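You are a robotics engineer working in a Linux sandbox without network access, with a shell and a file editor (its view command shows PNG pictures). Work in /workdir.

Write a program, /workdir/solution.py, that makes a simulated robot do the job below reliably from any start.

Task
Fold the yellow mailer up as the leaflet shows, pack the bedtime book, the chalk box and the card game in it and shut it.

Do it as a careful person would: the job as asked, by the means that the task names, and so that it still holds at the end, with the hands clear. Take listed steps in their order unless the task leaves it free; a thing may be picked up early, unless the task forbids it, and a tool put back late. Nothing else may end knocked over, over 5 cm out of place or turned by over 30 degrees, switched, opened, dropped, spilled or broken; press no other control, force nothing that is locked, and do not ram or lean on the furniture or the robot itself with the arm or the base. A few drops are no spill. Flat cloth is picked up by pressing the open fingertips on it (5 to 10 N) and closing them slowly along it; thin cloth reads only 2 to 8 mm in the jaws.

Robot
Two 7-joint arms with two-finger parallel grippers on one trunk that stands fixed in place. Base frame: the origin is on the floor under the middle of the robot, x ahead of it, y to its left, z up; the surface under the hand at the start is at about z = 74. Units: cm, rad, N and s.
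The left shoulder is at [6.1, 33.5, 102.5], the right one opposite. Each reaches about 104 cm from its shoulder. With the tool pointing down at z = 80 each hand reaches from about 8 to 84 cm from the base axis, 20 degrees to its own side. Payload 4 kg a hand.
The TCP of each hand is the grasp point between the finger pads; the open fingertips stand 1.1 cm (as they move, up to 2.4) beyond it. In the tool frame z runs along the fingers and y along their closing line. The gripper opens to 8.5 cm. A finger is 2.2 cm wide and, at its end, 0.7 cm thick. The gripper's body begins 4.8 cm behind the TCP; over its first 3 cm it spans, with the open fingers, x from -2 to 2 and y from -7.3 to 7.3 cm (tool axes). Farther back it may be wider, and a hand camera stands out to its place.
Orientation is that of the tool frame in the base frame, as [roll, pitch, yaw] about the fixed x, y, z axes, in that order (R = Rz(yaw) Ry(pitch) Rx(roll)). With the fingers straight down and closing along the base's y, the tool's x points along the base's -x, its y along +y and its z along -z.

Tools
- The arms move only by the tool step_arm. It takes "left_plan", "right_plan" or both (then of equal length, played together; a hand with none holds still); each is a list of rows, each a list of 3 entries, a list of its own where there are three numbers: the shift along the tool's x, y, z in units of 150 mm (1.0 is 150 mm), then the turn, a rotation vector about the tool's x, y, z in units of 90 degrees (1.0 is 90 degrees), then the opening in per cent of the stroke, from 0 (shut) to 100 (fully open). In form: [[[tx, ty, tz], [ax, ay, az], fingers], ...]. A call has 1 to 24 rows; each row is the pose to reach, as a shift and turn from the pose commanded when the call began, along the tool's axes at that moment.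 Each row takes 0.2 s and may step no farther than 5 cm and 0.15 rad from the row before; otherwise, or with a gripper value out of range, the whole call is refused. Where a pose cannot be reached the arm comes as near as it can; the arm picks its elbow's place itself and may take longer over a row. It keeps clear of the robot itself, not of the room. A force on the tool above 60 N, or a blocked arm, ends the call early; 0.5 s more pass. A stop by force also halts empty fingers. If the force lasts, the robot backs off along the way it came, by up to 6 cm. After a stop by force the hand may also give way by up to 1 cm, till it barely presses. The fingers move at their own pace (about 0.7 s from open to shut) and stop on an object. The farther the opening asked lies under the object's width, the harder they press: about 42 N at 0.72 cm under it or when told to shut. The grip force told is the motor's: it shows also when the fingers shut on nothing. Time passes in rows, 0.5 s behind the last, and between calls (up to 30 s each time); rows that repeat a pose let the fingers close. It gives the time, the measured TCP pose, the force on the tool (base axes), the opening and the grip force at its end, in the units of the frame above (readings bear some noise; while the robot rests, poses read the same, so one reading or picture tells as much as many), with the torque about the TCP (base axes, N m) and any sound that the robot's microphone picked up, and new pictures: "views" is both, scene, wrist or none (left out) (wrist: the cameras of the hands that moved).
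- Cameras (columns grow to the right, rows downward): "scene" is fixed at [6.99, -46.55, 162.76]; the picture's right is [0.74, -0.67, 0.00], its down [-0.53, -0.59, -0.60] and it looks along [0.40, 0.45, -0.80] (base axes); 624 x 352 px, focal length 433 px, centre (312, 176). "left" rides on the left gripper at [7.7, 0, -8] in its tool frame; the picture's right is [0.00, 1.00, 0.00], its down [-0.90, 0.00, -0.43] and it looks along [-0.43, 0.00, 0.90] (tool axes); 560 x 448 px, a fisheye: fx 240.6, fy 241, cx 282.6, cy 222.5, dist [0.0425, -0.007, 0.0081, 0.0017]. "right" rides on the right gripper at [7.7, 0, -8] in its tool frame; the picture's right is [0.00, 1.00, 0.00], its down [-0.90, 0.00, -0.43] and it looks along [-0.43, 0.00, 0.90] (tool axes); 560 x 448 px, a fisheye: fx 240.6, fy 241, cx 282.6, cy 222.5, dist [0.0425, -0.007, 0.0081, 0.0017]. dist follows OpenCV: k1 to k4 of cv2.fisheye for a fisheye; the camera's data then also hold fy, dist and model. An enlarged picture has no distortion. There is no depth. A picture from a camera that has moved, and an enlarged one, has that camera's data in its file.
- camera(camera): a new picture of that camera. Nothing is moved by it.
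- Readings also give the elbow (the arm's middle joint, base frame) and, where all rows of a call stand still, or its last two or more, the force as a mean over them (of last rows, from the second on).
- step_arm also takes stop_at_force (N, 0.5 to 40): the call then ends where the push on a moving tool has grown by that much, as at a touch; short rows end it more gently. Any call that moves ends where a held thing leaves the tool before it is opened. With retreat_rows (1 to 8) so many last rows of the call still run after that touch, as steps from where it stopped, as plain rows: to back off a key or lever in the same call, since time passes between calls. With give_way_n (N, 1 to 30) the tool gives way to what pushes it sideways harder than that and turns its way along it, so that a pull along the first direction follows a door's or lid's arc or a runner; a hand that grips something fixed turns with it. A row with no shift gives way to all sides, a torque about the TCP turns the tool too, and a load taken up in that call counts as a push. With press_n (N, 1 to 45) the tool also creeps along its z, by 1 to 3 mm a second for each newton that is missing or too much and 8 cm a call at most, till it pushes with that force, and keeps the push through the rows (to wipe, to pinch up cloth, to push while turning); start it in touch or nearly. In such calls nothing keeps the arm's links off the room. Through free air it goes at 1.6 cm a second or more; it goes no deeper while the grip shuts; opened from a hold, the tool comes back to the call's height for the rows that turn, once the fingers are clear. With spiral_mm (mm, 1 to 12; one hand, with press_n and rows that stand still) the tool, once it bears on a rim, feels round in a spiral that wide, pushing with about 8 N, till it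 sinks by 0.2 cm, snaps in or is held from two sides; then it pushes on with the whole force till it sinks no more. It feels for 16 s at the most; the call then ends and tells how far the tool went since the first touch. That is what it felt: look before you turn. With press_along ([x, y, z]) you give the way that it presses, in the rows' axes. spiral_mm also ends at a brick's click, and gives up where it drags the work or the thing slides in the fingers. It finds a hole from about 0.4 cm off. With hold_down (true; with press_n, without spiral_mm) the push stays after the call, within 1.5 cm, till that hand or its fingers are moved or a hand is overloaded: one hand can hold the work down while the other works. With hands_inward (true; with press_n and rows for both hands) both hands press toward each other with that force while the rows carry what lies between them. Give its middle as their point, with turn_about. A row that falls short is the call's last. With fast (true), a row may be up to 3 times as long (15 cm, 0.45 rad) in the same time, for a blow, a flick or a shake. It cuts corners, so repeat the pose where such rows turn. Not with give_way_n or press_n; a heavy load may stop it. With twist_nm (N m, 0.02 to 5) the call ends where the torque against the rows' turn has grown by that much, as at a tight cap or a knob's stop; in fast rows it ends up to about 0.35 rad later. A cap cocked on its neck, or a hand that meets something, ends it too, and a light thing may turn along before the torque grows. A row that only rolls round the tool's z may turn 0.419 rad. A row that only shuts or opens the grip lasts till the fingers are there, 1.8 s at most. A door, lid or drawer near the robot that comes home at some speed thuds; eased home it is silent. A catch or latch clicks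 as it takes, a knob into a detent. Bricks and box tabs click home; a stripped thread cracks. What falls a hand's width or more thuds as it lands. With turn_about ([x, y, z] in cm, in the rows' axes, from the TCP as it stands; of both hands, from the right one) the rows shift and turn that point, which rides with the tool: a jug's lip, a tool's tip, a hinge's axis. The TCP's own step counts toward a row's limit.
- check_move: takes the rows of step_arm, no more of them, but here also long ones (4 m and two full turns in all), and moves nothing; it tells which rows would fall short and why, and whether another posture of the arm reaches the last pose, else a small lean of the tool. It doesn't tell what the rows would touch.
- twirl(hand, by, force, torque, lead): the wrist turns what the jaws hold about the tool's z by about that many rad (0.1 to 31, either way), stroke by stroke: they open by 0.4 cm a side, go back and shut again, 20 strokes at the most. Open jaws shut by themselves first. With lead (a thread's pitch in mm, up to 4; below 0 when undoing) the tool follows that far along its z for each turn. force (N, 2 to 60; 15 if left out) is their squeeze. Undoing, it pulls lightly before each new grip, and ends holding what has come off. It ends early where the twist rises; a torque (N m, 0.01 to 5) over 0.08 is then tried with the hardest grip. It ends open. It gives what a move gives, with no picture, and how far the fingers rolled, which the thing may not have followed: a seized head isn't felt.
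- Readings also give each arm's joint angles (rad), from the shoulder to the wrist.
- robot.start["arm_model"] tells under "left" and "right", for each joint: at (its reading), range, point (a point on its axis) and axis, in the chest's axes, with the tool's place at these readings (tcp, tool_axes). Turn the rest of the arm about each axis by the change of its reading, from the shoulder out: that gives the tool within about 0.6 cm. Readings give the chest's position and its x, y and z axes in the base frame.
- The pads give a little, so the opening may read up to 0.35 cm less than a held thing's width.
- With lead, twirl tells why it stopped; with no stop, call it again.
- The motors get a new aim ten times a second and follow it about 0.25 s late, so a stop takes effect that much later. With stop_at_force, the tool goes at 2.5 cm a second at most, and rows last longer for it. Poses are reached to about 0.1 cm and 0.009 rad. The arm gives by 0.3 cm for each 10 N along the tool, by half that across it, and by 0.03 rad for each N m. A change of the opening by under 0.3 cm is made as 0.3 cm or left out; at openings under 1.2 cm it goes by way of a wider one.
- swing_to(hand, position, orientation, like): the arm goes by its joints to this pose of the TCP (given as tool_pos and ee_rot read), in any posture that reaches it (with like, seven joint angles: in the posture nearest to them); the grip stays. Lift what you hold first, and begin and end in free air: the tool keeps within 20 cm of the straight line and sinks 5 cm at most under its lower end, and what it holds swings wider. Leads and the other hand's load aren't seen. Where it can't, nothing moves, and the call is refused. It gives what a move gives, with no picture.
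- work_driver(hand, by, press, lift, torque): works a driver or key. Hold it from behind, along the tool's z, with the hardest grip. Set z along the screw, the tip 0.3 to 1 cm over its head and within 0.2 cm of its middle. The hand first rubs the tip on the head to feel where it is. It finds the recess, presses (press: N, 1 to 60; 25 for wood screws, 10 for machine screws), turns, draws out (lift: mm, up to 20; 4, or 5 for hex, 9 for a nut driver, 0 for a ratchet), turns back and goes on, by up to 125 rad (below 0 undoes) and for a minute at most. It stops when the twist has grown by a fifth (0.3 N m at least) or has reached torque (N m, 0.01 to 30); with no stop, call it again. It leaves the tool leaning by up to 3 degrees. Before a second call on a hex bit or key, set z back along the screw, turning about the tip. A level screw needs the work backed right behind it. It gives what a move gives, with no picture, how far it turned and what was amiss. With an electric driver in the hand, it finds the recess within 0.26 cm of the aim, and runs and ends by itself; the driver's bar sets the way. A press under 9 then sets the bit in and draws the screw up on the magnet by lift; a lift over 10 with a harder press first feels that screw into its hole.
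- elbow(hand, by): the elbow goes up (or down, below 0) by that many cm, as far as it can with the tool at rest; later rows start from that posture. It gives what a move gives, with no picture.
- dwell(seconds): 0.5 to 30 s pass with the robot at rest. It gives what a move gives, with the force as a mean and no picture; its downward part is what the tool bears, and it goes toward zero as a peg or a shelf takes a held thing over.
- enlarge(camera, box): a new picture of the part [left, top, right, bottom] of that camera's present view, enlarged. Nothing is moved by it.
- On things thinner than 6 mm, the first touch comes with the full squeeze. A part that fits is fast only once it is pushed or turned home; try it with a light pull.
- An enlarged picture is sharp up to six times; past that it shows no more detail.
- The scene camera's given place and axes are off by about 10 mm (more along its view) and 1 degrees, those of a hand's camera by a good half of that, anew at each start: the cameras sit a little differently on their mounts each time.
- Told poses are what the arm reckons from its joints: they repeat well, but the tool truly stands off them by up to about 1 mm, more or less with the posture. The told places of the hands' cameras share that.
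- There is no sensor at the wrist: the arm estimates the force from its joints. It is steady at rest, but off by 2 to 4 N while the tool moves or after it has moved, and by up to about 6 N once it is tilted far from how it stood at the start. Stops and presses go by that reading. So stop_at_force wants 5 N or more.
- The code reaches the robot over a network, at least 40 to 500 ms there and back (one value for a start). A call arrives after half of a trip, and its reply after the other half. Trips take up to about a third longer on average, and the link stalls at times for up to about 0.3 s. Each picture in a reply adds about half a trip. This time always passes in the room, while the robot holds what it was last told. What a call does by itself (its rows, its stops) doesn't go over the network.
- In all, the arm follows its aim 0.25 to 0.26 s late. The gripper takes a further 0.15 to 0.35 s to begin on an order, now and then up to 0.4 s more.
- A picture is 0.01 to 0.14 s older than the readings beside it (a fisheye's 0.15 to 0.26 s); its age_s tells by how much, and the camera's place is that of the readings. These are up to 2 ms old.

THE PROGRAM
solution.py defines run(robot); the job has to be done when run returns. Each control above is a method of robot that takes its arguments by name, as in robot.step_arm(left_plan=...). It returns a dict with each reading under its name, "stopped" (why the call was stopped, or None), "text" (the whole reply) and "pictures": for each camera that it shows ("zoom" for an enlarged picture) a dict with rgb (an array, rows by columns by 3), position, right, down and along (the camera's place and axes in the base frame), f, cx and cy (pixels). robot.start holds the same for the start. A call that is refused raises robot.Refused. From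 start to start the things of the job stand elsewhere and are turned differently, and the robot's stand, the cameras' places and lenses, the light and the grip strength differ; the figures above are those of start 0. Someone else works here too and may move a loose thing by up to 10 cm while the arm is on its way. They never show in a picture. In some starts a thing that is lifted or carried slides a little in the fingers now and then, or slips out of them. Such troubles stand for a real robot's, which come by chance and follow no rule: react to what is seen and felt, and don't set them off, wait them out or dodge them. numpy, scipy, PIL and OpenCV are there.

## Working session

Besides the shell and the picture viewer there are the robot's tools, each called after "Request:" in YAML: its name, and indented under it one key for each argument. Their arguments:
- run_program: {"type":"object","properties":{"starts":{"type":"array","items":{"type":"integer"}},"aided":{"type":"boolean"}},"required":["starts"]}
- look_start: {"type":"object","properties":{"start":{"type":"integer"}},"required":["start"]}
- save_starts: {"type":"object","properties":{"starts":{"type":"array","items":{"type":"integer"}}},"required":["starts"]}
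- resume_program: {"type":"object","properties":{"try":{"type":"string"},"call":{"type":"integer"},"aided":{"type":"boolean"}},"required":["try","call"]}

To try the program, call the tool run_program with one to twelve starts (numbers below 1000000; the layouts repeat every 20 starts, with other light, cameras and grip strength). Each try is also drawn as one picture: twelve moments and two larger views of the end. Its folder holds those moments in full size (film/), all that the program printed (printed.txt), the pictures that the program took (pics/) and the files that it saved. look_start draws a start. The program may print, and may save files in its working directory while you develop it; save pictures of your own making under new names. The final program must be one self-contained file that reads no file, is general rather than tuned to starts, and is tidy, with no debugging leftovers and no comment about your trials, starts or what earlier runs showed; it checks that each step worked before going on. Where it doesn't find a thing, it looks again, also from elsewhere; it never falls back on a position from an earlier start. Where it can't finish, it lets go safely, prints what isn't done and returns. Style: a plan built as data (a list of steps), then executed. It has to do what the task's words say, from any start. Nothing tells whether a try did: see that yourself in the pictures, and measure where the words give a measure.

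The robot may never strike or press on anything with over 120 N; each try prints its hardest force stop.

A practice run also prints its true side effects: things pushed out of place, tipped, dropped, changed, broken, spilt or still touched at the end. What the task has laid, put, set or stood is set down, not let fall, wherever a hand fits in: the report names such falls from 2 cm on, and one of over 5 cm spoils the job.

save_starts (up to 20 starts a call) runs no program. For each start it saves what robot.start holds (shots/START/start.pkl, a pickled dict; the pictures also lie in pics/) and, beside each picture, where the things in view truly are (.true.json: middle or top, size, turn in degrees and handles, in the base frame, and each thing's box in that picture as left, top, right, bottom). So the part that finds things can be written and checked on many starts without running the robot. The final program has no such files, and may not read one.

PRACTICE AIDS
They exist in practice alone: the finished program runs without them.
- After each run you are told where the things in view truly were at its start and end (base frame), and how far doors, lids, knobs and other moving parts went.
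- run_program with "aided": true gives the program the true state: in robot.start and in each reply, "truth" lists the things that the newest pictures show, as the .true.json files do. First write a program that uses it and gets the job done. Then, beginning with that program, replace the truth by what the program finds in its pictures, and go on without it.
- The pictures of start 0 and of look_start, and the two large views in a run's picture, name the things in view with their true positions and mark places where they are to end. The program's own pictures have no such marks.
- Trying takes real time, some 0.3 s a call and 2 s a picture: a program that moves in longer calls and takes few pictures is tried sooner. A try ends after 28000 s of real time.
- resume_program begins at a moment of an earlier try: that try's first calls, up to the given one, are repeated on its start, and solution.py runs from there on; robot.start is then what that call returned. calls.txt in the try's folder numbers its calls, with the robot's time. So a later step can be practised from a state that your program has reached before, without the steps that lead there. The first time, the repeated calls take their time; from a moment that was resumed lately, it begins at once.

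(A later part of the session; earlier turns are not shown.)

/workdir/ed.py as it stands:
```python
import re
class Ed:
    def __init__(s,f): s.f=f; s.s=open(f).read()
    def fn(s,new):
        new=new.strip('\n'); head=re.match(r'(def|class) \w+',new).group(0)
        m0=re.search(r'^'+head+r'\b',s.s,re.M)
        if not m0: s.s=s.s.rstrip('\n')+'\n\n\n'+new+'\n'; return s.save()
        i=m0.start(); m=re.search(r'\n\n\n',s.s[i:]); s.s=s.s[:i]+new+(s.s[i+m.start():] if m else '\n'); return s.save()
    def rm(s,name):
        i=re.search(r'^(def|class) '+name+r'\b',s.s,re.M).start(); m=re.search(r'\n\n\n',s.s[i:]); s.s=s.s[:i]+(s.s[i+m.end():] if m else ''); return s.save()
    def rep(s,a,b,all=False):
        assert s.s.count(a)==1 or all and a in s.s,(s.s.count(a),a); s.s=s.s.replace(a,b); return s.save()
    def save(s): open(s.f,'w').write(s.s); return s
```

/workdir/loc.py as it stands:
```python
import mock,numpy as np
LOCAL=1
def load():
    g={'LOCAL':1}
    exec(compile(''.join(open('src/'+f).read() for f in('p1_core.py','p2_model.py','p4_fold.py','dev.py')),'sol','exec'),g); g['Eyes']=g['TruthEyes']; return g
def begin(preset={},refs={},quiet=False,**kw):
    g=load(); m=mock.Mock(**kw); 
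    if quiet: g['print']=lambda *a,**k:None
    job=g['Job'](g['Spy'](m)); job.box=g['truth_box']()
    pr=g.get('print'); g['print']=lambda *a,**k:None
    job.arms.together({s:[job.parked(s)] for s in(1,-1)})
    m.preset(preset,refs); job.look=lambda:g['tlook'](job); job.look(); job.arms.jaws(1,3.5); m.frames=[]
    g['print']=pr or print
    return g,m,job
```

Request:
run_program:
  starts: [1,14]
  aided: true

```text
start 1: the program ran to its end; ended at 210 s after 104 calls; force stops 0; side effects: parcel is still touched; parcel back is still touched; picture: runs/024_start1/film.png
truly, at the start (base frame, cm): yellow mailer middle [44.3, 11.9, 74.1], turned -119.0 degrees; bedtime book middle [53.2, -39.5, 75.3], turned 109.0 degrees; yellow mailer inside top [44.6, 11.7, 74.3], turned -119.0 degrees; chalk box middle [50.3, -31.2, 75.3], turned 19.0 degrees; card game middle [47.4, -22.9, 75.3], turned 19.0 degrees; yellow mailer back wall middle [52.9, 7.2, 74.1], turned to -0.0 degrees (shut 90.0, open 0.0); gift tray middle [50.3, -31.2, 74.5], turned 19.0 degrees; yellow mailer front wall middle [35.7, 16.6, 74.1], turned to 0.0 degrees (shut 90.0, open 0.0); yellow mailer right outer wall middle [37.8, 0.0, 74.1], turned to 0.0 degrees (shut 90.0, open 0.0); yellow mailer left outer wall middle [50.7, 23.8, 74.1], turned to 0.0 degrees (shut 90.0, open 0.0); yellow mailer right back ear middle [46.9, -3.5, 74.1], turned to 0.0 degrees (shut 90.0, open 0.0); yellow mailer left back ear middle [58.6, 18.1, 74.1], turned to 0.0 degrees (shut 90.0, open 0.0); yellow mailer right front ear middle [29.9, 5.8, 74.1], turned to -0.0 degrees (shut 90.0, open 0.0); yellow mailer left front ear middle [41.6, 27.3, 74.1], turned to -0.0 degrees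 (shut 90.0, open 0.0); yellow mailer right wall top middle [35.9, -3.5, 74.1], turned to 0.0 degrees (shut 90.0, open 0.0); yellow mailer left wall top middle [52.6, 27.3, 74.1], turned to 0.0 degrees (shut 90.0, open 0.0)
truly, at the end (base frame, cm): yellow mailer middle [45.0, 25.3, 74.1], turned -89.0 degrees; bedtime book middle [53.2, -39.5, 75.3], turned 109.0 degrees; yellow mailer inside top [45.4, 25.3, 74.3], turned -89.0 degrees; chalk box middle [50.3, -31.2, 75.3], turned 19.0 degrees; card game middle [47.4, -22.9, 75.3], turned 19.0 degrees; yellow mailer right back ear middle [55.0, 13.3, 74.2], turned to 0.0 degrees (shut 90.0, open 0.0); yellow mailer back wall middle [54.8, 25.6, 74.1], turned to -0.0 degrees (shut 90.0, open 0.0); yellow mailer left back ear middle [54.3, 37.8, 74.2], turned to 0.0 degrees (shut 90.0, open 0.0); yellow mailer right outer wall middle [45.3, 11.8, 74.2], turned to 0.0 degrees (shut 90.0, open 0.0); yellow mailer right lid wing middle [64.7, 14.4, 74.2], turned to 0.1 degrees (shut 90.0, open 0.0); yellow mailer right wall top middle [45.4, 7.8, 74.2], turned to 0.3 degrees (shut 90.0, open 0.0); yellow mailer left outer wall middle [44.6, 38.8, 74.1], turned to 0.0 degrees (shut 90.0, open 0.0); yellow mailer lid middle [64.4, 25.8, 74.1], turned to 0.0 degrees (shut 90.0, open 0.0); yellow mailer right inner wall middle [45.5, 3.9, 74.2], turned to 0.1 degrees (shut 90.0, open 0.0); yellow mailer left lid wing middle [64.1, 37.3, 74.2], turned to 0.0 degrees (shut 90.0, open 0.0); yellow mailer left wall top middle [44.5, 42.8, 74.2], turned to 0.3 degrees (shut 90.0, open 0.0)
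truly, parts that move: yellow mailer back wall turns from 90 (shut) to 0 (open) degrees: -0 at the start, -0 to 0.3 on the way, -0 at the end; yellow mailer front wall turns from 90 (shut) to 0 (open) degrees: 0 at the start, 0 to 9.7 on the way, 0 at the end; yellow mailer right outer wall turns from 90 (shut) to 0 (open) degrees: 0 at the start, 0 to 0 on the way, 0 at the end; yellow mailer left outer wall turns from 90 (shut) to 0 (open) degrees: 0 at the start, 0 to 0 on the way, 0 at the end; yellow mailer right back ear turns from 90 (shut) to 0 (open) degrees: 0 at the start, 0 to 9.8 on the way, 0 at the end; yellow mailer left back ear turns from 90 (shut) to 0 (open) degrees: 0 at the start, 0 to 0 on the way, 0 at the end; yellow mailer right front ear turns from 90 (shut) to 0 (open) degrees: -0 at the start, -0 to -0 on the way, 0 at the end; yellow mailer left front ear turns from 90 (shut) to 0 (open) degrees: -0 at the start, -0 to -0 on the way, 0 at the end

start 14: the program ran to its end; ended at 207 s after 105 calls; force stops 0; side effects: parcel is still touched; parcel back is still touched; picture: runs/024_start14/film.png
truly, at the start (base frame, cm): yellow mailer middle [43.1, 13.9, 74.1], turned -139.0 degrees; bedtime book middle [38.7, -23.2, 75.3], turned -6.0 degrees; yellow mailer inside top [43.3, 13.6, 74.3], turned -139.0 degrees; chalk box middle [47.5, -24.2, 75.3], turned -96.0 degrees; card game middle [56.2, -25.2, 75.3], turned -96.0 degrees; yellow mailer left outer wall middle [53.3, 22.7, 74.1], turned to 0.0 degrees (shut 90.0, open 0.0); gift tray middle [47.5, -24.2, 74.5], turned -96.0 degrees; yellow mailer left wall top middle [56.3, 25.4, 74.1], turned to 0.0 degrees (shut 90.0, open 0.0); yellow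 mailer left back ear middle [58.7, 14.6, 74.1], turned to 0.0 degrees (shut 90.0, open 0.0); yellow mailer left front ear middle [46.0, 29.2, 74.1], turned to -0.0 degrees (shut 90.0, open 0.0); yellow mailer left inner wall middle [59.3, 27.9, 74.1], turned to 0.0 degrees (shut 90.0, open 0.0); yellow mailer back wall middle [49.5, 6.5, 74.1], turned to -0.0 degrees (shut 90.0, open 0.0); yellow mailer front wall middle [36.7, 21.3, 74.1], turned to 0.0 degrees (shut 90.0, open 0.0); yellow mailer left lid wing middle [64.4, 6.7, 74.1], turned to 0.0 degrees (shut 90.0, open 0.0); yellow mailer right lid wing middle [47.1, -8.3, 74.1], turned to 0.0 degrees (shut 90.0, open 0.0); yellow mailer lid middle [55.8, -0.8, 74.1], turned to 0.0 degrees (shut 90.0, open 0.0)
truly, at the end (base frame, cm): yellow mailer middle [44.1, 26.0, 74.1], turned -84.0 degrees; bedtime book middle [38.7, -23.2, 75.3], turned -6.0 degrees; yellow mailer inside top [44.5, 26.0, 74.3], turned -84.0 degrees; chalk box middle [47.5, -24.2, 75.3], turned -96.0 degrees; card game middle [56.2, -25.2, 75.3], turned -96.0 degrees; yellow mailer right back ear middle [55.0, 14.9, 74.2], turned to 0.0 degrees (shut 90.0, open 0.0); yellow mailer back wall middle [53.8, 27.1, 74.1], turned to -0.0 degrees (shut 90.0, open 0.0); yellow mailer left back ear middle [52.3, 39.3, 74.2], turned to 0.0 degrees (shut 90.0, open 0.0); yellow mailer right lid wing middle [64.7, 16.8, 74.2], turned to 0.1 degrees (shut 90.0, open 0.0); yellow mailer right outer wall middle [45.6, 12.6, 74.2], turned to -0.0 degrees (shut 90.0, open 0.0); yellow mailer left outer wall middle [42.5, 39.4, 74.2], turned to 0.0 degrees (shut 90.0, open 0.0); yellow mailer right wall top middle [46.0, 8.6, 74.2], turned to 0.1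 degrees (shut 90.0, open 0.0); yellow mailer lid middle [63.4, 28.2, 74.1], turned to 0.0 degrees (shut 90.0, open 0.0); yellow mailer right inner wall middle [46.5, 4.7, 74.2], turned to 0.0 degrees (shut 90.0, open 0.0); yellow mailer left lid wing middle [62.1, 39.6, 74.2], turned to 0.0 degrees (shut 90.0, open 0.0); yellow mailer left wall top middle [42.1, 43.4, 74.2], turned to 0.1 degrees (shut 90.0, open 0.0)
truly, parts that move: yellow mailer left outer wall turns from 90 (shut) to 0 (open) degrees: 0 at the start, 0 to 0 on the way, 0 at the end; yellow mailer left wall top turns from 90 (shut) to 0 (open) degrees: 0 at the start, 0 to 0.1 on the way, 0.1 at the end; yellow mailer left back ear turns from 90 (shut) to 0 (open) degrees: 0 at the start, 0 to 0 on the way, 0 at the end; yellow mailer left front ear turns from 90 (shut) to 0 (open) degrees: -0 at the start, -0 to -0 on the way, 0 at the end; yellow mailer left inner wall turns from 90 (shut) to 0 (open) degrees: 0 at the start, 0 to 0 on the way, 0 at the end; yellow mailer back wall turns from 90 (shut) to 0 (open) degrees: -0 at the start, -0 to 0.1 on the way, -0 at the end; yellow mailer front wall turns from 90 (shut) to 0 (open) degrees: 0 at the start, 0 to 9.6 on the way, 0 at the end; yellow mailer left lid wing turns from 90 (shut) to 0 (open) degrees: 0 at the start, 0 to 0 on the way, 0 at the end
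```

```bash
cd /workdir && ./lg 2 140
```

```text
runs/024_start1/ 06:40:39
front 8 9(5,1) 9(5,3) 0(4,5) 0(4,5) 9(9,3) 8(11,4) 9(8,5) 9(10,6)
front 3.5 9(5,2) 9(6,2) 9(7,5) 0(4,4) 9(9,1) 9(12,3) 9(10,5) 9(11,5)
right back ear 8 8(8,3) 8(8,4) 9(7,6) 9(8,5) 7(14,5) 7(13,5) 7(12,6) 7(11,7)
right back ear 3.5 8(7,4) 8(7,4) 8(7,6) 9(7,6) 6(12,6) 6(12,6) 7(11,7) 7(14,8)
runs/024_start14/ 06:40:39
front 8 8(9,5) 8(5,4) 9(8,8) 8(9,8) 8(11,4) 8(10,5) 8(11,9) 8(12,7)
front 3.5 9(8,3) 8(8,2) 9(9,7) 9(7,6) 8(11,4) 8(10,4) 8(13,7) 8(13,8)
right back ear 8 9(5,3) 8(5,3) 8(6,4) 9(6,7) 6(11,6) 6(9,6) 7(13,9) 7(10,10)
right back ear 3.5 8(5,4) 8(6,1) 8(5,6) 8(6,5) 6(12,5) 6(12,7) 6(10,9) 6(11,10)
```

```bash
cd /workdir && cat src/p1_core.py src/p2_model.py
```

```text
"""Fold the yellow mailer as its leaflet shows, pack the three gifts and shut it."""
import re
from collections import namedtuple

import cv2
import numpy as np
from scipy.optimize import least_squares
from scipy.spatial.transform import Rotation

HANDS = {1: "left", -1: "right"}  # a side is +1 (left) or -1 (right)
LEFT, RIGHT = 1, -1
OPEN = 8.5
UP = np.array([0.0, 0.0, 1.0])


class Failed(Exception):
    """A step did not come out as it should."""


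# ---------------------------------------------------------------- geometry

def vec(*values):
    return np.array(values, float)


def unit(v):
    return np.asarray(v, float) / np.linalg.norm(v)


def cos(degrees):
    return np.cos(np.radians(degrees))


def sin(degrees):
    return np.sin(np.radians(degrees))


def turn(axis, degrees):
    return cv2.Rodrigues(unit(axis) * np.radians(degrees))[0]


def tool_axes(wrist, camera):
    """Orientation of a hand whose wrist and camera lie in these directions from its fingers."""
    z = -unit(wrist)
    x = unit(camera - z * (z @ camera))
    return np.column_stack([x, np.cross(z, x), z])


def tip_reach(gap):
    """How far the fingertips stand beyond the TCP: they swing on links as the jaws open."""
    return np.sqrt(5.715 ** 2 - (gap / 2 - 0.55) ** 2) - 3.27


# ---------------------------------------------------------------- arms

Way = namedtuple("Way", "pos rot gap step")  # a TCP pose, the jaws' gap, cm per row to get there


def tip_way(point, rot, gap, step=4.0, finger=None):
    """Put the fingertips' middle at a point, or the pad of the finger that lies toward `finger`."""
    side = 0.0 if finger is None else np.sign(rot[:, 1] @ finger)
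    return Way(point - rot @ vec(0, side * gap / 2, tip_reach(gap)), rot, gap, step)


class Arms:
    """Moves the hands through waypoints and keeps their latest readings."""

    def __init__(self, robot):
        self.robot = robot
        self.last = robot.start
        self.aim = {}
        for side in HANDS:
            self.resync(side, min(self.gap(side), OPEN))

    def read(self, side, name):
        return np.array(self.last[f"{HANDS[side]}_{name}"], float)

    def gap(self, side):
        return float(self.read(side, "finger_gap"))

    def resync(self, side, gap):
        rot = Rotation.from_euler("xyz", self.read(side, "ee_rot")).as_matrix()
        self.aim[side] = Way(self.read(side, "tool_pos"), rot, gap, 4.0)

    def rows(self, side, ways):
        rows, at = [], self.aim[side]
        for way in ways:
            twist = Rotation.from_matrix(at.rot.T @ way.rot).as_rotvec()
            count = max(1, int(np.ceil(np.linalg.norm(way.pos - at.pos) / way.step - 1e-6)),
                        int(np.ceil(np.linalg.norm(twist) / 0.14)))
            for share in np.arange(1, count + 1) / count:
                rows.append(way._replace(pos=at.pos + share * (way.pos - at.pos),
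                                         rot=at.rot @ Rotation.from_rotvec(share * twist).as_matrix()))
            at = way
        return rows

    def play(self, plans, options):
        """One call of step_arm with these rows for each side."""
        call = dict(options)
        for side, rows in plans.items():
            at = self.aim[side]
            call[f"{HANDS[side]}_plan"] = [
                [(at.rot.T @ (row.pos - at.pos) / 15).tolist(),
                 (Rotation.from_matrix(at.rot.T @ row.rot).as_rotvec() / (np.pi / 2)).tolist(),
                 float(np.clip(100 * row.gap / OPEN, 0, 100))] for row in rows]
        self.last = self.robot.step_arm(**call)
        whole = True
        for side, rows in plans.items():
            self.aim[side] = rows[-1]
            if self.last["stopped"] or f"{HANDS[side]} hand out of reach" in self.last["text"]:
                self.resync(side, rows[-1].gap)
                whole = False
        return whole

    def move(self, paths, carrying=False, **options):
        """Play {side: waypoints} together. Returns False if the robot stopped short.

        The robot also stops when a flap that the fingers merely touched leaves them;
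        unless something is being carried, the path then goes on from that row."""
        while any(paths.values()):
            paths = {side: self.rows(side, ways) for side, ways in paths.items() if ways}
            done = min(24, max(len(rows) for rows in paths.values()))
            if not self.play({side: (rows + [rows[-1]] * 24)[:done] for side, rows in paths.items()}, options):
                let_go = re.search(r"row (\d+).*left the tool", self.last["stopped"] or "")
                if carrying or not let_go:
                    return False
                done = int(let_go.group(1)) - 1
            paths = {side: rows[done:] for side, rows in paths.items()}
        return True

    def go(self, side, *ways, **options):
        self.together({side: ways}, **options)

    def together(self, paths, **options):
        if not self.move(paths, **options):
            raise Failed(self.last["stopped"] or "a pose was out of reach")

    def jaws(self, side, gap):
        self.go(side, self.aim[side]._replace(gap=gap))

    def wait(self, seconds):
        self.last = self.robot.dwell(seconds=seconds)

    def shifted(self, side, shift, step=4.0):
        return self.aim[side]._replace(pos=self.aim[side].pos + shift, step=step)


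# ---------------------------------------------------------------- the mailer

# The mailer's frame: origin under the middle of its base, u toward the lid, v to the left, z up.
# A panel hangs on its parent by a crease through `hinge` and lies flat in the direction `out`.
Panel = namedtuple("Panel", "parent hinge out outline")
CARD = 0.3


def mirrored(half):
    return half + [(u, -v) for u, v in reversed(half)]


def blank():
    panels = {
        "base": Panel(None, (0, 0), (1, 0), mirrored([(-6.15, 9.83), (6.15, 9.83)])),
        "front": Panel("base", (-6.15, 0), (-1, 0), mirrored([(-13.4, 9.5), (-6.15, 9.5)])),
        "back": Panel("base", (6.15, 0), (1, 0), mirrored([(6.15, 9.5), (13.45, 9.5)])),
        "lid": Panel("back", (13.45, 0), (1, 0), mirrored([(13.45, 8.7), (25.39, 8.7)])),
        "tuck": Panel("lid", (25.39, 0), (1, 0),
                      mirrored([(25.39, 8.25), (30.3, 8.25), (31.6, 7.75), (32.2, 6.4)])),
    }
    ear = [(6.45, 9.5), (6.45, 15.13), (11.9, 15.13), (13.15, 12.7), (13.15, 9.5)]
    wing = [(13.75, 8.7), (13.95, 10.2), (14.7, 11.8), (16.3, 13.55), (18.5, 15.0), (22.4, 15.0),
            (24.8, 8.7)]
    for side, hand in HANDS.items():
        for name, parent, hinge, outline in [
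            ("front ear", "front", (-6.15, 9.5), [(-u, v) for u, v in ear]),
            ("back ear", "back", (6.15, 9.5), ear),
            ("wing", "lid", (13.45, 8.7), wing),
            ("outer", "base", (0, 9.83), [(-6.25, 9.83), (-6.25, 17.12), (6.25, 17.12), (6.25, 9.83)]),
            ("top", f"{hand} outer", (0, 17.12), [(-5.9, 17.12), (-5.9, 17.82), (5.9, 17.82), (5.9, 17.12)]),
            ("inner", f"{hand} top", (0, 17.82), [(-5.9, 17.82), (-5.65, 24.92), (5.65, 24.92), (5.9, 17.82)]),
        ]:
            panels[f"{hand} {name}"] = Panel(parent, (hinge[0], side * hinge[1]), (0, side),
                                             [(u, side * v) for u, v in outline])
    return panels


PANELS = blank()


class Crease(namedtuple("Crease", "point out up")):
    """A crease in the room: its flap points along `out` when flat and along `up` at 90 degrees."""

    def toward(self, angle):
        return self.out * cos(angle) + self.up * sin(angle)

    def at(self, angle, radius, behind=0.0):
        """A point of the flap at this angle, or `behind` its outer face."""
        return self.point + self.toward(angle) * radius + self.toward(angle - 90) * behind

    def moved(self, shift):
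        return self._replace(point=self.point + shift)


class Mailer:
    """Where the mailer lies and how far each crease is folded (degrees)."""

    def __init__(self, origin, yaw, angles=()):
        self.origin, self.yaw = np.array(origin, float), yaw
        self.angles = dict.fromkeys(PANELS, 0.0)
        self.angles.update(angles)

    @property
    def rot(self):
        return turn(UP, self.yaw)

    def along(self, u, v, z):
        return self.rot @ vec(u, v, z)

    def at(self, u, v, z):
        return self.origin + self.along(u, v, z)

    def folded(self, angles):
        return Mailer(self.origin, self.yaw, {**self.angles, **angles})

    def frames(self):
        """For each panel, the rotation and shift that take its flat points (u, v, 0) into the room."""
        frames = {"base": (self.rot, self.origin + UP * CARD / 2)}
        for name, panel in PANELS.items():
            if panel.parent:
                rot, shift = frames[panel.parent]
                fold = turn((panel.out[1], -panel.out[0], 0), self.angles[name])
                hinge = vec(*panel.hinge, 0)
                frames[name] = (rot @ fold, shift + rot @ (hinge - fold @ hinge))
        return frames

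    def crease(self, name):
        panel = PANELS[name]
        rot, shift = self.frames()[panel.parent]
        return Crease(rot @ vec(*panel.hinge, 0) + shift, rot @ vec(*panel.out, 0), rot[:, 2])
```

```bash
cd /workdir && cat src/p4_fold.py src/dev.py e_fold.py build.sh
```

```text
# ---------------------------------------------------------------- hand movements

SET_TIME = 6.0  # seconds for which a fold is held; card keeps about 0.6 of a held fold


class Job:
    """The robot, what it knows of the mailer, and the small moves that the steps are made of."""

    def __init__(self, robot):
        self.arms = Arms(robot)
        self.eyes = Eyes(robot, self.arms)
        self.box = None

    def axes(self, wrist, camera):
        return tool_axes(self.box.along(*wrist), self.box.along(*camera))

    def tip(self, place, rot, gap, step=4.0, finger=None):
        return tip_way(self.box.at(*place), rot, gap, step, finger and self.box.along(*finger))

    def parked(self, side):
        """Beside and above the mailer, out of every flap's way, with the camera on it."""
        return self.tip((-3, 24 * side, 18), self.axes((0, side * 0.7, 1), (0, -side, 0)), 3.5)

    def withdrawn(self, side, distance, step=2.0):
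        return self.arms.shifted(side, -distance * self.arms.aim[side].rot[:, 2], step)

    def press(self, side, u, v, gap, lean):
        """Pin the blank to the table with both fingertips."""
        rot = self.axes((0, side * sin(lean), cos(lean)), (0, -side, 0))
        touch = CARD + 1.1 * sin(lean)
        near = self.tip((u, v, touch + 1), rot, gap, 2.0)
        return [near._replace(pos=near.pos - 8 * rot[:, 2], step=4.0), near,
                self.tip((u, v, touch - 1.3), rot, gap, 0.6)]

    def let_up(self, side):
        up = self.arms.shifted(side, 2.3 * UP, 1.0)
        return [up, up._replace(pos=up.pos - 8 * up.rot[:, 2], step=3.0)]

    def lift_edge(self, side, crease, length, camera):
        """Raise a flap that lies flat: one pad bears on its edge and takes it along by friction."""
        rot = tool_axes(crease.toward(82), self.box.along(*camera))

        def pad(angle, radius, height, step):
            return tip_way(crease.at(angle, radius) + (height - CARD / 2) * UP, rot, 3.5, step, crease.out)

        clear, bearing = length + 0.8, length - 0.55
        self.arms.go(side, pad(0, clear, 7, 4.0), pad(0, clear, 0.8, 2.5), pad(0, clear, -0.2, 0.5), pad(0, bearing, -0.2, 0.4))
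        self.arms.go(side, pad(5, bearing, -0.2, 0.35), pad(13, bearing, -0.2, 0.7),
                     *[pad(a, bearing + 0.003 * a, -0.2, 1.5) for a in np.linspace(22, 70, 6)])
        self.arms.wait(SET_TIME / 2)
        self.arms.go(side, pad(50, length, -0.2, 2.0), pad(35, clear, -0.2, 2.0), pad(10, clear, 0, 1.5))


def backed_off(way, distance):
    return way._replace(pos=way.pos - distance * way.rot[:, 2], step=4.0)


def behind(crease, angle, length, overlap, rot, step=1.5):
    """Shut fingers, turned as given, against the outer face of a flap, `overlap` in from its far edge."""
    wrist = -rot[:, 2]
    slope = max(angle, np.degrees(np.arctan2(wrist @ crease.up, wrist @ crease.out)))
    normal = crease.toward(slope - 90)
    corners = vec((1.1, 0.75, 0), (0.8, 1.3, -0.5))
    stand_off = max(corners[:, :2] @ abs(normal @ rot)[:2] - corners[:, 2] * (normal @ rot)[2]) + CARD / 2
    return tip_way(crease.at(angle, length) - overlap * crease.toward(slope) + stand_off * normal, rot, 0.0, step)


def square(job, goal):
    arms, box = job.arms, job.box

    def on_blank(side, share, height, step):
        at = Mailer(box.origin + 1.1 * share * (goal - box.origin), box.yaw * (0.5 - 1.25 * share))
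        rot = tool_axes(at.along(0, side * sin(30), cos(30)), at.along(0, -side, 0))
        return tip_way(at.at(0, 11.5 * side, CARD + 0.55 + height), rot, 2.0, step)

    arms.together({side: [on_blank(side, 0, 8, 4.0), on_blank(side, 0, 1, 3.0), on_blank(side, 0, -0.9, 0.6)] for side in HANDS})
    arms.together({side: [on_blank(side, share, -0.9, 4.5) for share in np.linspace(0, 1, 16)] for side in HANDS})
    arms.together({side: [on_blank(side, 1, 1, 0.8), on_blank(side, 1, 10, 4.0), job.parked(side)] for side in HANDS})
    job.box = Mailer(goal, 0)


def raise_front(job, fold=172):
    arms, box = job.arms, job.box
    crease = box.crease("front").moved(box.along(0, -3.5, 0))
    arms.go(LEFT, *job.press(LEFT, 7, 3, 5.0, 45))
    job.lift_edge(RIGHT, crease, 7.25, (0, 1, 0))
    rot = tool_axes(crease.toward(82), box.along(0, 1, 0))

    def pushing(angle, step=1.5):
        return behind(crease, angle, np.interp(angle, (40, 70), (6.9, 7.25)), np.interp(angle, (90, 150), (1.7, 2.2)), rot, step)

    arms.go(RIGHT, arms.shifted(RIGHT, box.along(-0.5, 0, 5)), arms.shifted(RIGHT, box.along(-4, 0, 5))._replace(gap=0))
    low = pushing(16)
    arms.go(RIGHT, low._replace(pos=low.pos + 1.2 * crease.out), low._replace(step=0.6), *[pushing(a) for a in np.linspace(24, fold, 16)])
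    arms.wait(SET_TIME + 3)
    arms.go(RIGHT, *[pushing(a) for a in np.linspace(fold, 75, 9)], backed_off(pushing(75), 8), job.parked(RIGHT))


def on_ear(box, wall, ear, gap=0.0, step=2.0):
    """The right jaws round the right back ear, from its far edge."""
    rise = box.crease("back").toward(wall)
    crease = box.folded({"back": wall}).crease("right back ear")
    return tip_way(crease.at(ear, 2.8) + 3.8 * rise, tool_axes(crease.toward(ear) + 0.38 * rise, rise), gap, step)


def raise_back(job):
    arms, box = job.arms, job.box
    job.lift_edge(RIGHT, box.crease("right back ear").moved(box.along(3.6, 0, 0)), 5.63, (1, 0, 0))
    arms.go(RIGHT, on_ear(box, 0, 55, 3.5, 1.0))
    arms.jaws(RIGHT, 0)
    arms.go(LEFT, *job.let_up(LEFT), *job.press(LEFT, 0, 17.5, OPEN, 50))
    path = [on_ear(box, wall, np.interp(wall, (0, 20, 90, 125, 160), (55, 42, 0, -12, -54))) for wall in np.linspace(7, 160, 23)]
    arms.go(RIGHT, *path, path[-1]._replace(pos=path[-1].pos + 1.0 * box.crease("back").toward(255), step=0.3))
    arms.wait(SET_TIME + 3)
    arms.go(RIGHT, *path[:12:-1])
    arms.jaws(RIGHT, 3.5)
    arms.go(RIGHT, job.withdrawn(RIGHT, 7), job.parked(RIGHT))


def fold_ear(job, side, wall, fold=156):
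    arms, box = job.arms, job.box.folded({"front": 90, "back": 88})
    crease = box.crease(f"{HANDS[side]} {wall} ear").moved(2.5 * UP)

    def pushing(angle, step=1.5):
        steep = 1.3 if wall == "front" else np.interp(angle, (20, 100), (0.6, 0.75))
        return behind(crease, angle, 5.63, 1.4, tool_axes(crease.toward(np.interp(angle, (20, 100), (0, 24))) + steep * UP, UP), step)

    first = pushing(-40, 2.5)
    first = first._replace(pos=first.pos - 1.0 * crease.up)
    arms.go(side, backed_off(first, 9), first)
    arms.go(side, *[pushing(a) for a in np.linspace(-40, fold, 17)])
    arms.wait(SET_TIME)
    arms.go(side, *[pushing(a) for a in np.linspace(fold, 60, 8)], backed_off(pushing(60), 10))


def stand_back(job, side):
    arms = job.arms

    def on_wing(box, angle, gap, step):
        rise = box.crease("lid").toward(box.angles["lid"])
        crease = box.crease(f"{HANDS[side]} wing")
        return tip_way(crease.at(angle, 3.0) + 6.0 * rise, tool_axes(crease.toward(angle) + 0.8 * rise, rise), gap, step)

    around = on_wing(job.box, -5, 6.0, 2.5)
    arms.go(side, backed_off(around, 8), around)
    upright = on_wing(job.box.folded({"back": 91, "lid": 0}), -28, 0, 0.5)
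    arms.go(side, upright._replace(gap=2.0))
    arms.jaws(side, 0)
    arms.wait(SET_TIME / 2)
    arms.go(side, on_wing(job.box.folded({"back": 91, "lid": 0}), -10, 0, 0.5))
    arms.jaws(side, 5)
    arms.go(side, job.withdrawn(side, 6, 3.0), job.parked(side))


def on_front(job, side, box, gap, step):
    rot = tool_axes(box.along(0, side * sin(40), cos(40)), box.along(0, -side, 0))
    return tip_way(box.at(-6.15, 5 * side, 4.9), rot, gap, step)


def hold_front(job, side):
    arms = job.arms
    grip = on_front(job, side, job.box, 4.0, 1.5)
    arms.go(side, job.parked(side), grip._replace(pos=grip.pos + 6 * UP, step=4.0), grip)
    arms.jaws(side, 0)
    arms.go(-side, *job.let_up(-side), job.parked(-side))


def let_go(job, side):
    job.arms.jaws(side, 4)
    job.arms.go(side, job.arms.shifted(side, 7 * UP, 2.5), job.parked(side))


def tilted(job, side, degrees):
    """The hand that holds the mailer, turned about the base's edge on its own side."""
    at, pivot, rot = job.arms.aim[side], job.box.at(0, 9.83 * side, 0), turn(job.box.along(-side, 0, 0), degrees)
    return Way(pivot + rot @ (at.pos - pivot), rot @ at.rot, at.gap, 0.3)


def roll_side(job, side):
    arms, box = job.arms, job.box
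    root = box.crease(f"{HANDS[side]} outer").moved(box.along(-0.5, 0, 0))

    def ridge(outer, inner):
        return root._replace(point=root.at(outer, 7.29) + 0.7 * root.toward((outer + inner) / 2))

    def lifting(outer, inner, step=1.5):
        lean, roll = np.interp(outer, (20, 80), (42, 0)), np.interp(outer, (20, 70), (70, 0))
        rot = job.axes((-0.27, side * sin(lean), cos(lean)), (-cos(roll), -side * sin(roll), 0))
        return behind(ridge(outer, inner), inner, 7.1, 2.6, rot, step)

    upright = job.axes((-0.27, 0, 1), (-1, 0, 0))

    def rolling(outer, inner, backing, step=0.8):
        touch = ridge(outer, inner).at(inner, 4.0, CARD / 2)
        return tip_way(touch, upright, backing - (touch - root.point) @ root.out, step, -root.out)

    level = arms.aim[-side]._replace(step=0.3)
    under = lifting(16, 16)
    arms.together({-side: [tilted(job, -side, 7)], side: [under._replace(pos=under.pos + 3 * root.out + 10 * UP, step=4.0)]})
    arms.go(side, under._replace(pos=under.pos + 3 * root.out, step=3.0), under, lifting(18, 30), lifting(20, 45))
    arms.go(-side, level)
    arms.go(side, *[lifting(a, a + np.interp(a, (20, 70), (35, 60))) for a in range(20, 71, 10)])
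    arms.go(side, rolling(80, 145, 2.5, 1.0), rolling(90, 160, 2.5, 1.0),
            *[rolling(92, inner, np.interp(inner, (205, 230), (2.2, 0.3))) for inner in range(170, 231, 10)])
    for gap in (2.6, 1.8, 1.3, 0.8):
        arms.go(side, *[job.tip((-0.5, side * (10.05 - gap / 2), 4.2), upright, gap)] * 2)


# ---------------------------------------------------------------- DEV
import builtins
np.set_printoptions(precision=1,suppress=True,linewidth=200)
if 'LOCAL' not in globals():
    _log=open('log.txt','w')
    def print(*a,**k): builtins.print(*a,**k,file=_log,flush=True)
def _short(n): return n.replace('yellow mailer ','').replace('lid wing','wing').replace('wall top','top').replace(' wall','').replace(' flap','')
_T={}
def truth_update(r):
    for x in r.get('truth') or []: _T[x['name']]=x
    return {x['name']:x for x in r.get('truth') or []}
def truth_box():
    m=_T['yellow mailer']
    return Mailer((*m['centre'][:2],74.0),(m['yaw']+90+90)%180-90,{_short(k):x['now'] for k,x in _T.items() if 'now' in x and k.startswith('yellow')})
def box_text(b):
    return '(%.1f %.1f %.1f) '%(*b.origin[:2],b.yaw)+' '.join('%s=%d'%(''.join(w[0] for w in k.split()),round(v)) for k,v in b.angles.items() if abs(v)>1.5)
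_prev={}
class Spy:
    def __init__(s,r): s.r=r; s.n=0; s.start=r.start; s.Refused=r.Refused; truth_update(r.start)
    def __getattr__(s,name):
        def call(**k):
            import sys
            r=getattr(s.r,name)(**k); s.n+=1; t=truth_update(r)
            if name in('step_arm','dwell'):
                f=sys._getframe(1)
                while f.f_code.co_name in('play','move','go','together','jaws','wait'): f=f.f_back
                now={''.join(w[0] for w in _short(k).split()):x['now'] for k,x in t.items() if 'now' in x}
                m=_T['yellow mailer']
                for w,e in(('back',1),('front',-1)):
                    x=t.get('yellow mailer right %s ear'%w) or t.get('yellow mailer left %s ear'%w)
                    if x and w[0] not in now:
                        d=turn(UP,m['yaw']+90).T@x['axis']*(e if 'left' in x['name'] else -e); now[w[0]]=(np.degrees(np.arctan2(d[2],e*d[0]))+30)%360-30
                ch=' '.join('%s=%d'%(k,v) for k,v in now.items() if abs(v-_prev.get(k,0))>1.5)
                _prev.update({k:v for k,v in now.items() if abs(v-_prev.get(k,0))>1.5}); m=t.get('yellow mailer')
                extra=[l for l in r['text'].split('\n') if l and not l.startswith(('left_','right_','chest','clock')) and 'joints allow' not in l]
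                print('[%d] %s:%d t%.0f'%(s.n,f.f_code.co_name,f.f_lineno-f.f_code.co_firstlineno,r['clock']),*['%s%s g%.1f e%d'%(h[0].upper(),np.round(r[h+'_force']).astype(int),r[h+'_finger_gap'],r[h+'_elbow'][2]) for h in('left','right') if h+'_plan' in k or name=='dwell'],
                      '(%.1f %.1f %.1f %d t%d)'%(*m['centre'][:2],m['centre'][2]-74.1,m['yaw']+90,m['tilt']) if m else '',ch,extra or '',s.r.report() if hasattr(s.r,'report') and 'LOCAL' in globals() else '')
            return r
        return call
class TruthEyes:
    def __init__(s,robot,arms): s.robot=robot
def tlook(job):
    [job.arms.robot.camera(camera=c) for c in('left','right')]; job.box=truth_box(); print('LOOK',box_text(job.box))
Eyes=TruthEyes
def run(robot):
    job=Job(Spy(robot)); job.box=truth_box(); a=job.arms
    try:
        square(job,vec(np.clip(job.box.origin[0],43,46),26,74)); tlook(job)
        for f,*x in [(raise_front,),(raise_back,),(fold_ear,-1,'back'),(fold_ear,-1,'front'),(hold_front,-1),(fold_ear,1,'back'),(fold_ear,1,'front'),(stand_back,1),(roll_side,1),(let_go,-1),(stand_back,-1),(roll_side,-1),(let_go,-1),(let_go,1)]:
            f(job,*x); tlook(job); A=job.box.angles
            if A['front']<70 or f is raise_back and A['back']<70 or f is roll_side and A[HANDS[x[0]]+' top']<60: break
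    except Failed as e: print('FAIL',e)
#!/bin/sh
# dev build: build.sh main.py
cat src/p1_core.py src/p2_model.py src/p3*.py src/p4*.py src/p5*.py src/dev.py $1 2>/dev/null > solution.py
```

```bash
cd /workdir && sed -i 's/clear, bearing = length + 0.8, length - 0.55/clear, bearing = length + 0.8, length - 0.9/' src/p4_fold.py && grep -n "bearing = " src/p4_fold.py && ./build.sh e_fold.py && cat ed.py lg loc.py
```

```text
48:        clear, bearing = length + 0.8, length - 0.9
```

Request:
run_program:
  starts: [1]
  aided: true

```text
start 1: the program ran to its end; ended at 276 s after 105 calls; force stops 0; side effects: parcel left side is still touched; parcel left inner is still touched; picture: runs/025_start1/film.png
truly, at the start (base frame, cm): yellow mailer middle [44.3, 11.9, 74.1], turned -119.0 degrees; bedtime book middle [53.2, -39.5, 75.3], turned 109.0 degrees; yellow mailer inside top [44.6, 11.7, 74.3], turned -119.0 degrees; chalk box middle [50.3, -31.2, 75.3], turned 19.0 degrees; card game middle [47.4, -22.9, 75.3], turned 19.0 degrees; yellow mailer back wall middle [52.9, 7.2, 74.1], turned to -0.0 degrees (shut 90.0, open 0.0); gift tray middle [50.3, -31.2, 74.5], turned 19.0 degrees; yellow mailer front wall middle [35.7, 16.6, 74.1], turned to 0.0 degrees (shut 90.0, open 0.0); yellow mailer right outer wall middle [37.8, 0.0, 74.1], turned to 0.0 degrees (shut 90.0, open 0.0); yellow mailer left outer wall middle [50.7, 23.8, 74.1], turned to 0.0 degrees (shut 90.0, open 0.0); yellow mailer right back ear middle [46.9, -3.5, 74.1], turned to 0.0 degrees (shut 90.0, open 0.0); yellow mailer left back ear middle [58.6, 18.1, 74.1], turned to 0.0 degrees (shut 90.0, open 0.0); yellow mailer right front ear middle [29.9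, 5.8, 74.1], turned to -0.0 degrees (shut 90.0, open 0.0); yellow mailer left front ear middle [41.6, 27.3, 74.1], turned to -0.0 degrees (shut 90.0, open 0.0); yellow mailer right wall top middle [35.9, -3.5, 74.1], turned to 0.0 degrees (shut 90.0, open 0.0); yellow mailer left wall top middle [52.6, 27.3, 74.1], turned to 0.0 degrees (shut 90.0, open 0.0)
truly, at the end (base frame, cm): yellow mailer middle [47.4, 26.8, 74.2], turned -82.0 degrees; bedtime book middle [53.2, -39.5, 75.3], turned 109.0 degrees; chalk box middle [50.3, -31.2, 75.3], turned 19.0 degrees; card game middle [47.4, -22.9, 75.3], turned 19.0 degrees; yellow mailer left wall top middle [46.1, 36.3, 81.6], turned to 69.5 degrees (shut 90.0, open 0.0); yellow mailer left inner wall middle [46.2, 35.7, 78.1], turned to 107.0 degrees (shut 90.0, open 0.0); yellow mailer left outer wall middle [46.1, 36.6, 77.8], turned to 89.8 degrees (shut 90.0, open 0.0); yellow mailer left front ear middle [42.8, 35.8, 77.7], turned to 89.6 degrees (shut 90.0, open 0.0); yellow mailer right back ear middle [52.1, 17.7, 77.7], turned to 85.8 degrees (shut 90.0, open 0.0); yellow mailer right front ear middle [43.1, 13.9, 77.7], turned to 3.7 degrees (shut 90.0, open 0.0); yellow mailer right outer wall middle [49.2, 13.4, 74.2], turned to 0.0 degrees (shut 90.0, open 0.0); yellow mailer right wall top middle [49.7, 9.5, 74.2], turned to 0.9 degrees (shut 90.0, open 0.0); yellow mailer left lid wing middle [52.6, 39.0, 87.5], turned to -11.3 degrees (shut 90.0, open 0.0); yellow mailer front wall middle [41.3, 26.0, 77.8], turned to 89.9 degrees (shut 90.0, open 0.0); yellow mailer right lid wing middle [55.6, 16.4, 87.5], turned to -11.0 degrees (shut 90.0, open 0.0); yellow mailer back wall middle [53.5, 27.6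, 77.8], turned to 89.2 degrees (shut 90.0, open 0.0)
truly, parts that move: yellow mailer back wall turns from 90 (shut) to 0 (open) degrees: -0 at the start, -0 to 89.7 on the way, 89.2 at the end; yellow mailer front wall turns from 90 (shut) to 0 (open) degrees: 0 at the start, 0 to 160 on the way, 89.9 at the end; yellow mailer right outer wall turns from 90 (shut) to 0 (open) degrees: 0 at the start, -1 to 2.4 on the way, 0 at the end; yellow mailer left outer wall turns from 90 (shut) to 0 (open) degrees: 0 at the start, -5.7 to 90.2 on the way, 89.8 at the end; yellow mailer right back ear turns from 90 (shut) to 0 (open) degrees: 0 at the start, -51 to 146.9 on the way, 85.8 at the end; yellow mailer left back ear turns from 90 (shut) to 0 (open) degrees: 0 at the start, -28.9 to 144.7 on the way, 89.6 at the end; yellow mailer right front ear turns from 90 (shut) to 0 (open) degrees: -0 at the start, -74.3 to 3.7 on the way, 3.7 at the end; yellow mailer left front ear turns from 90 (shut) to 0 (open) degrees: -0 at the start, -74.3 to 153.3 on the way, 89.6 at the end
```

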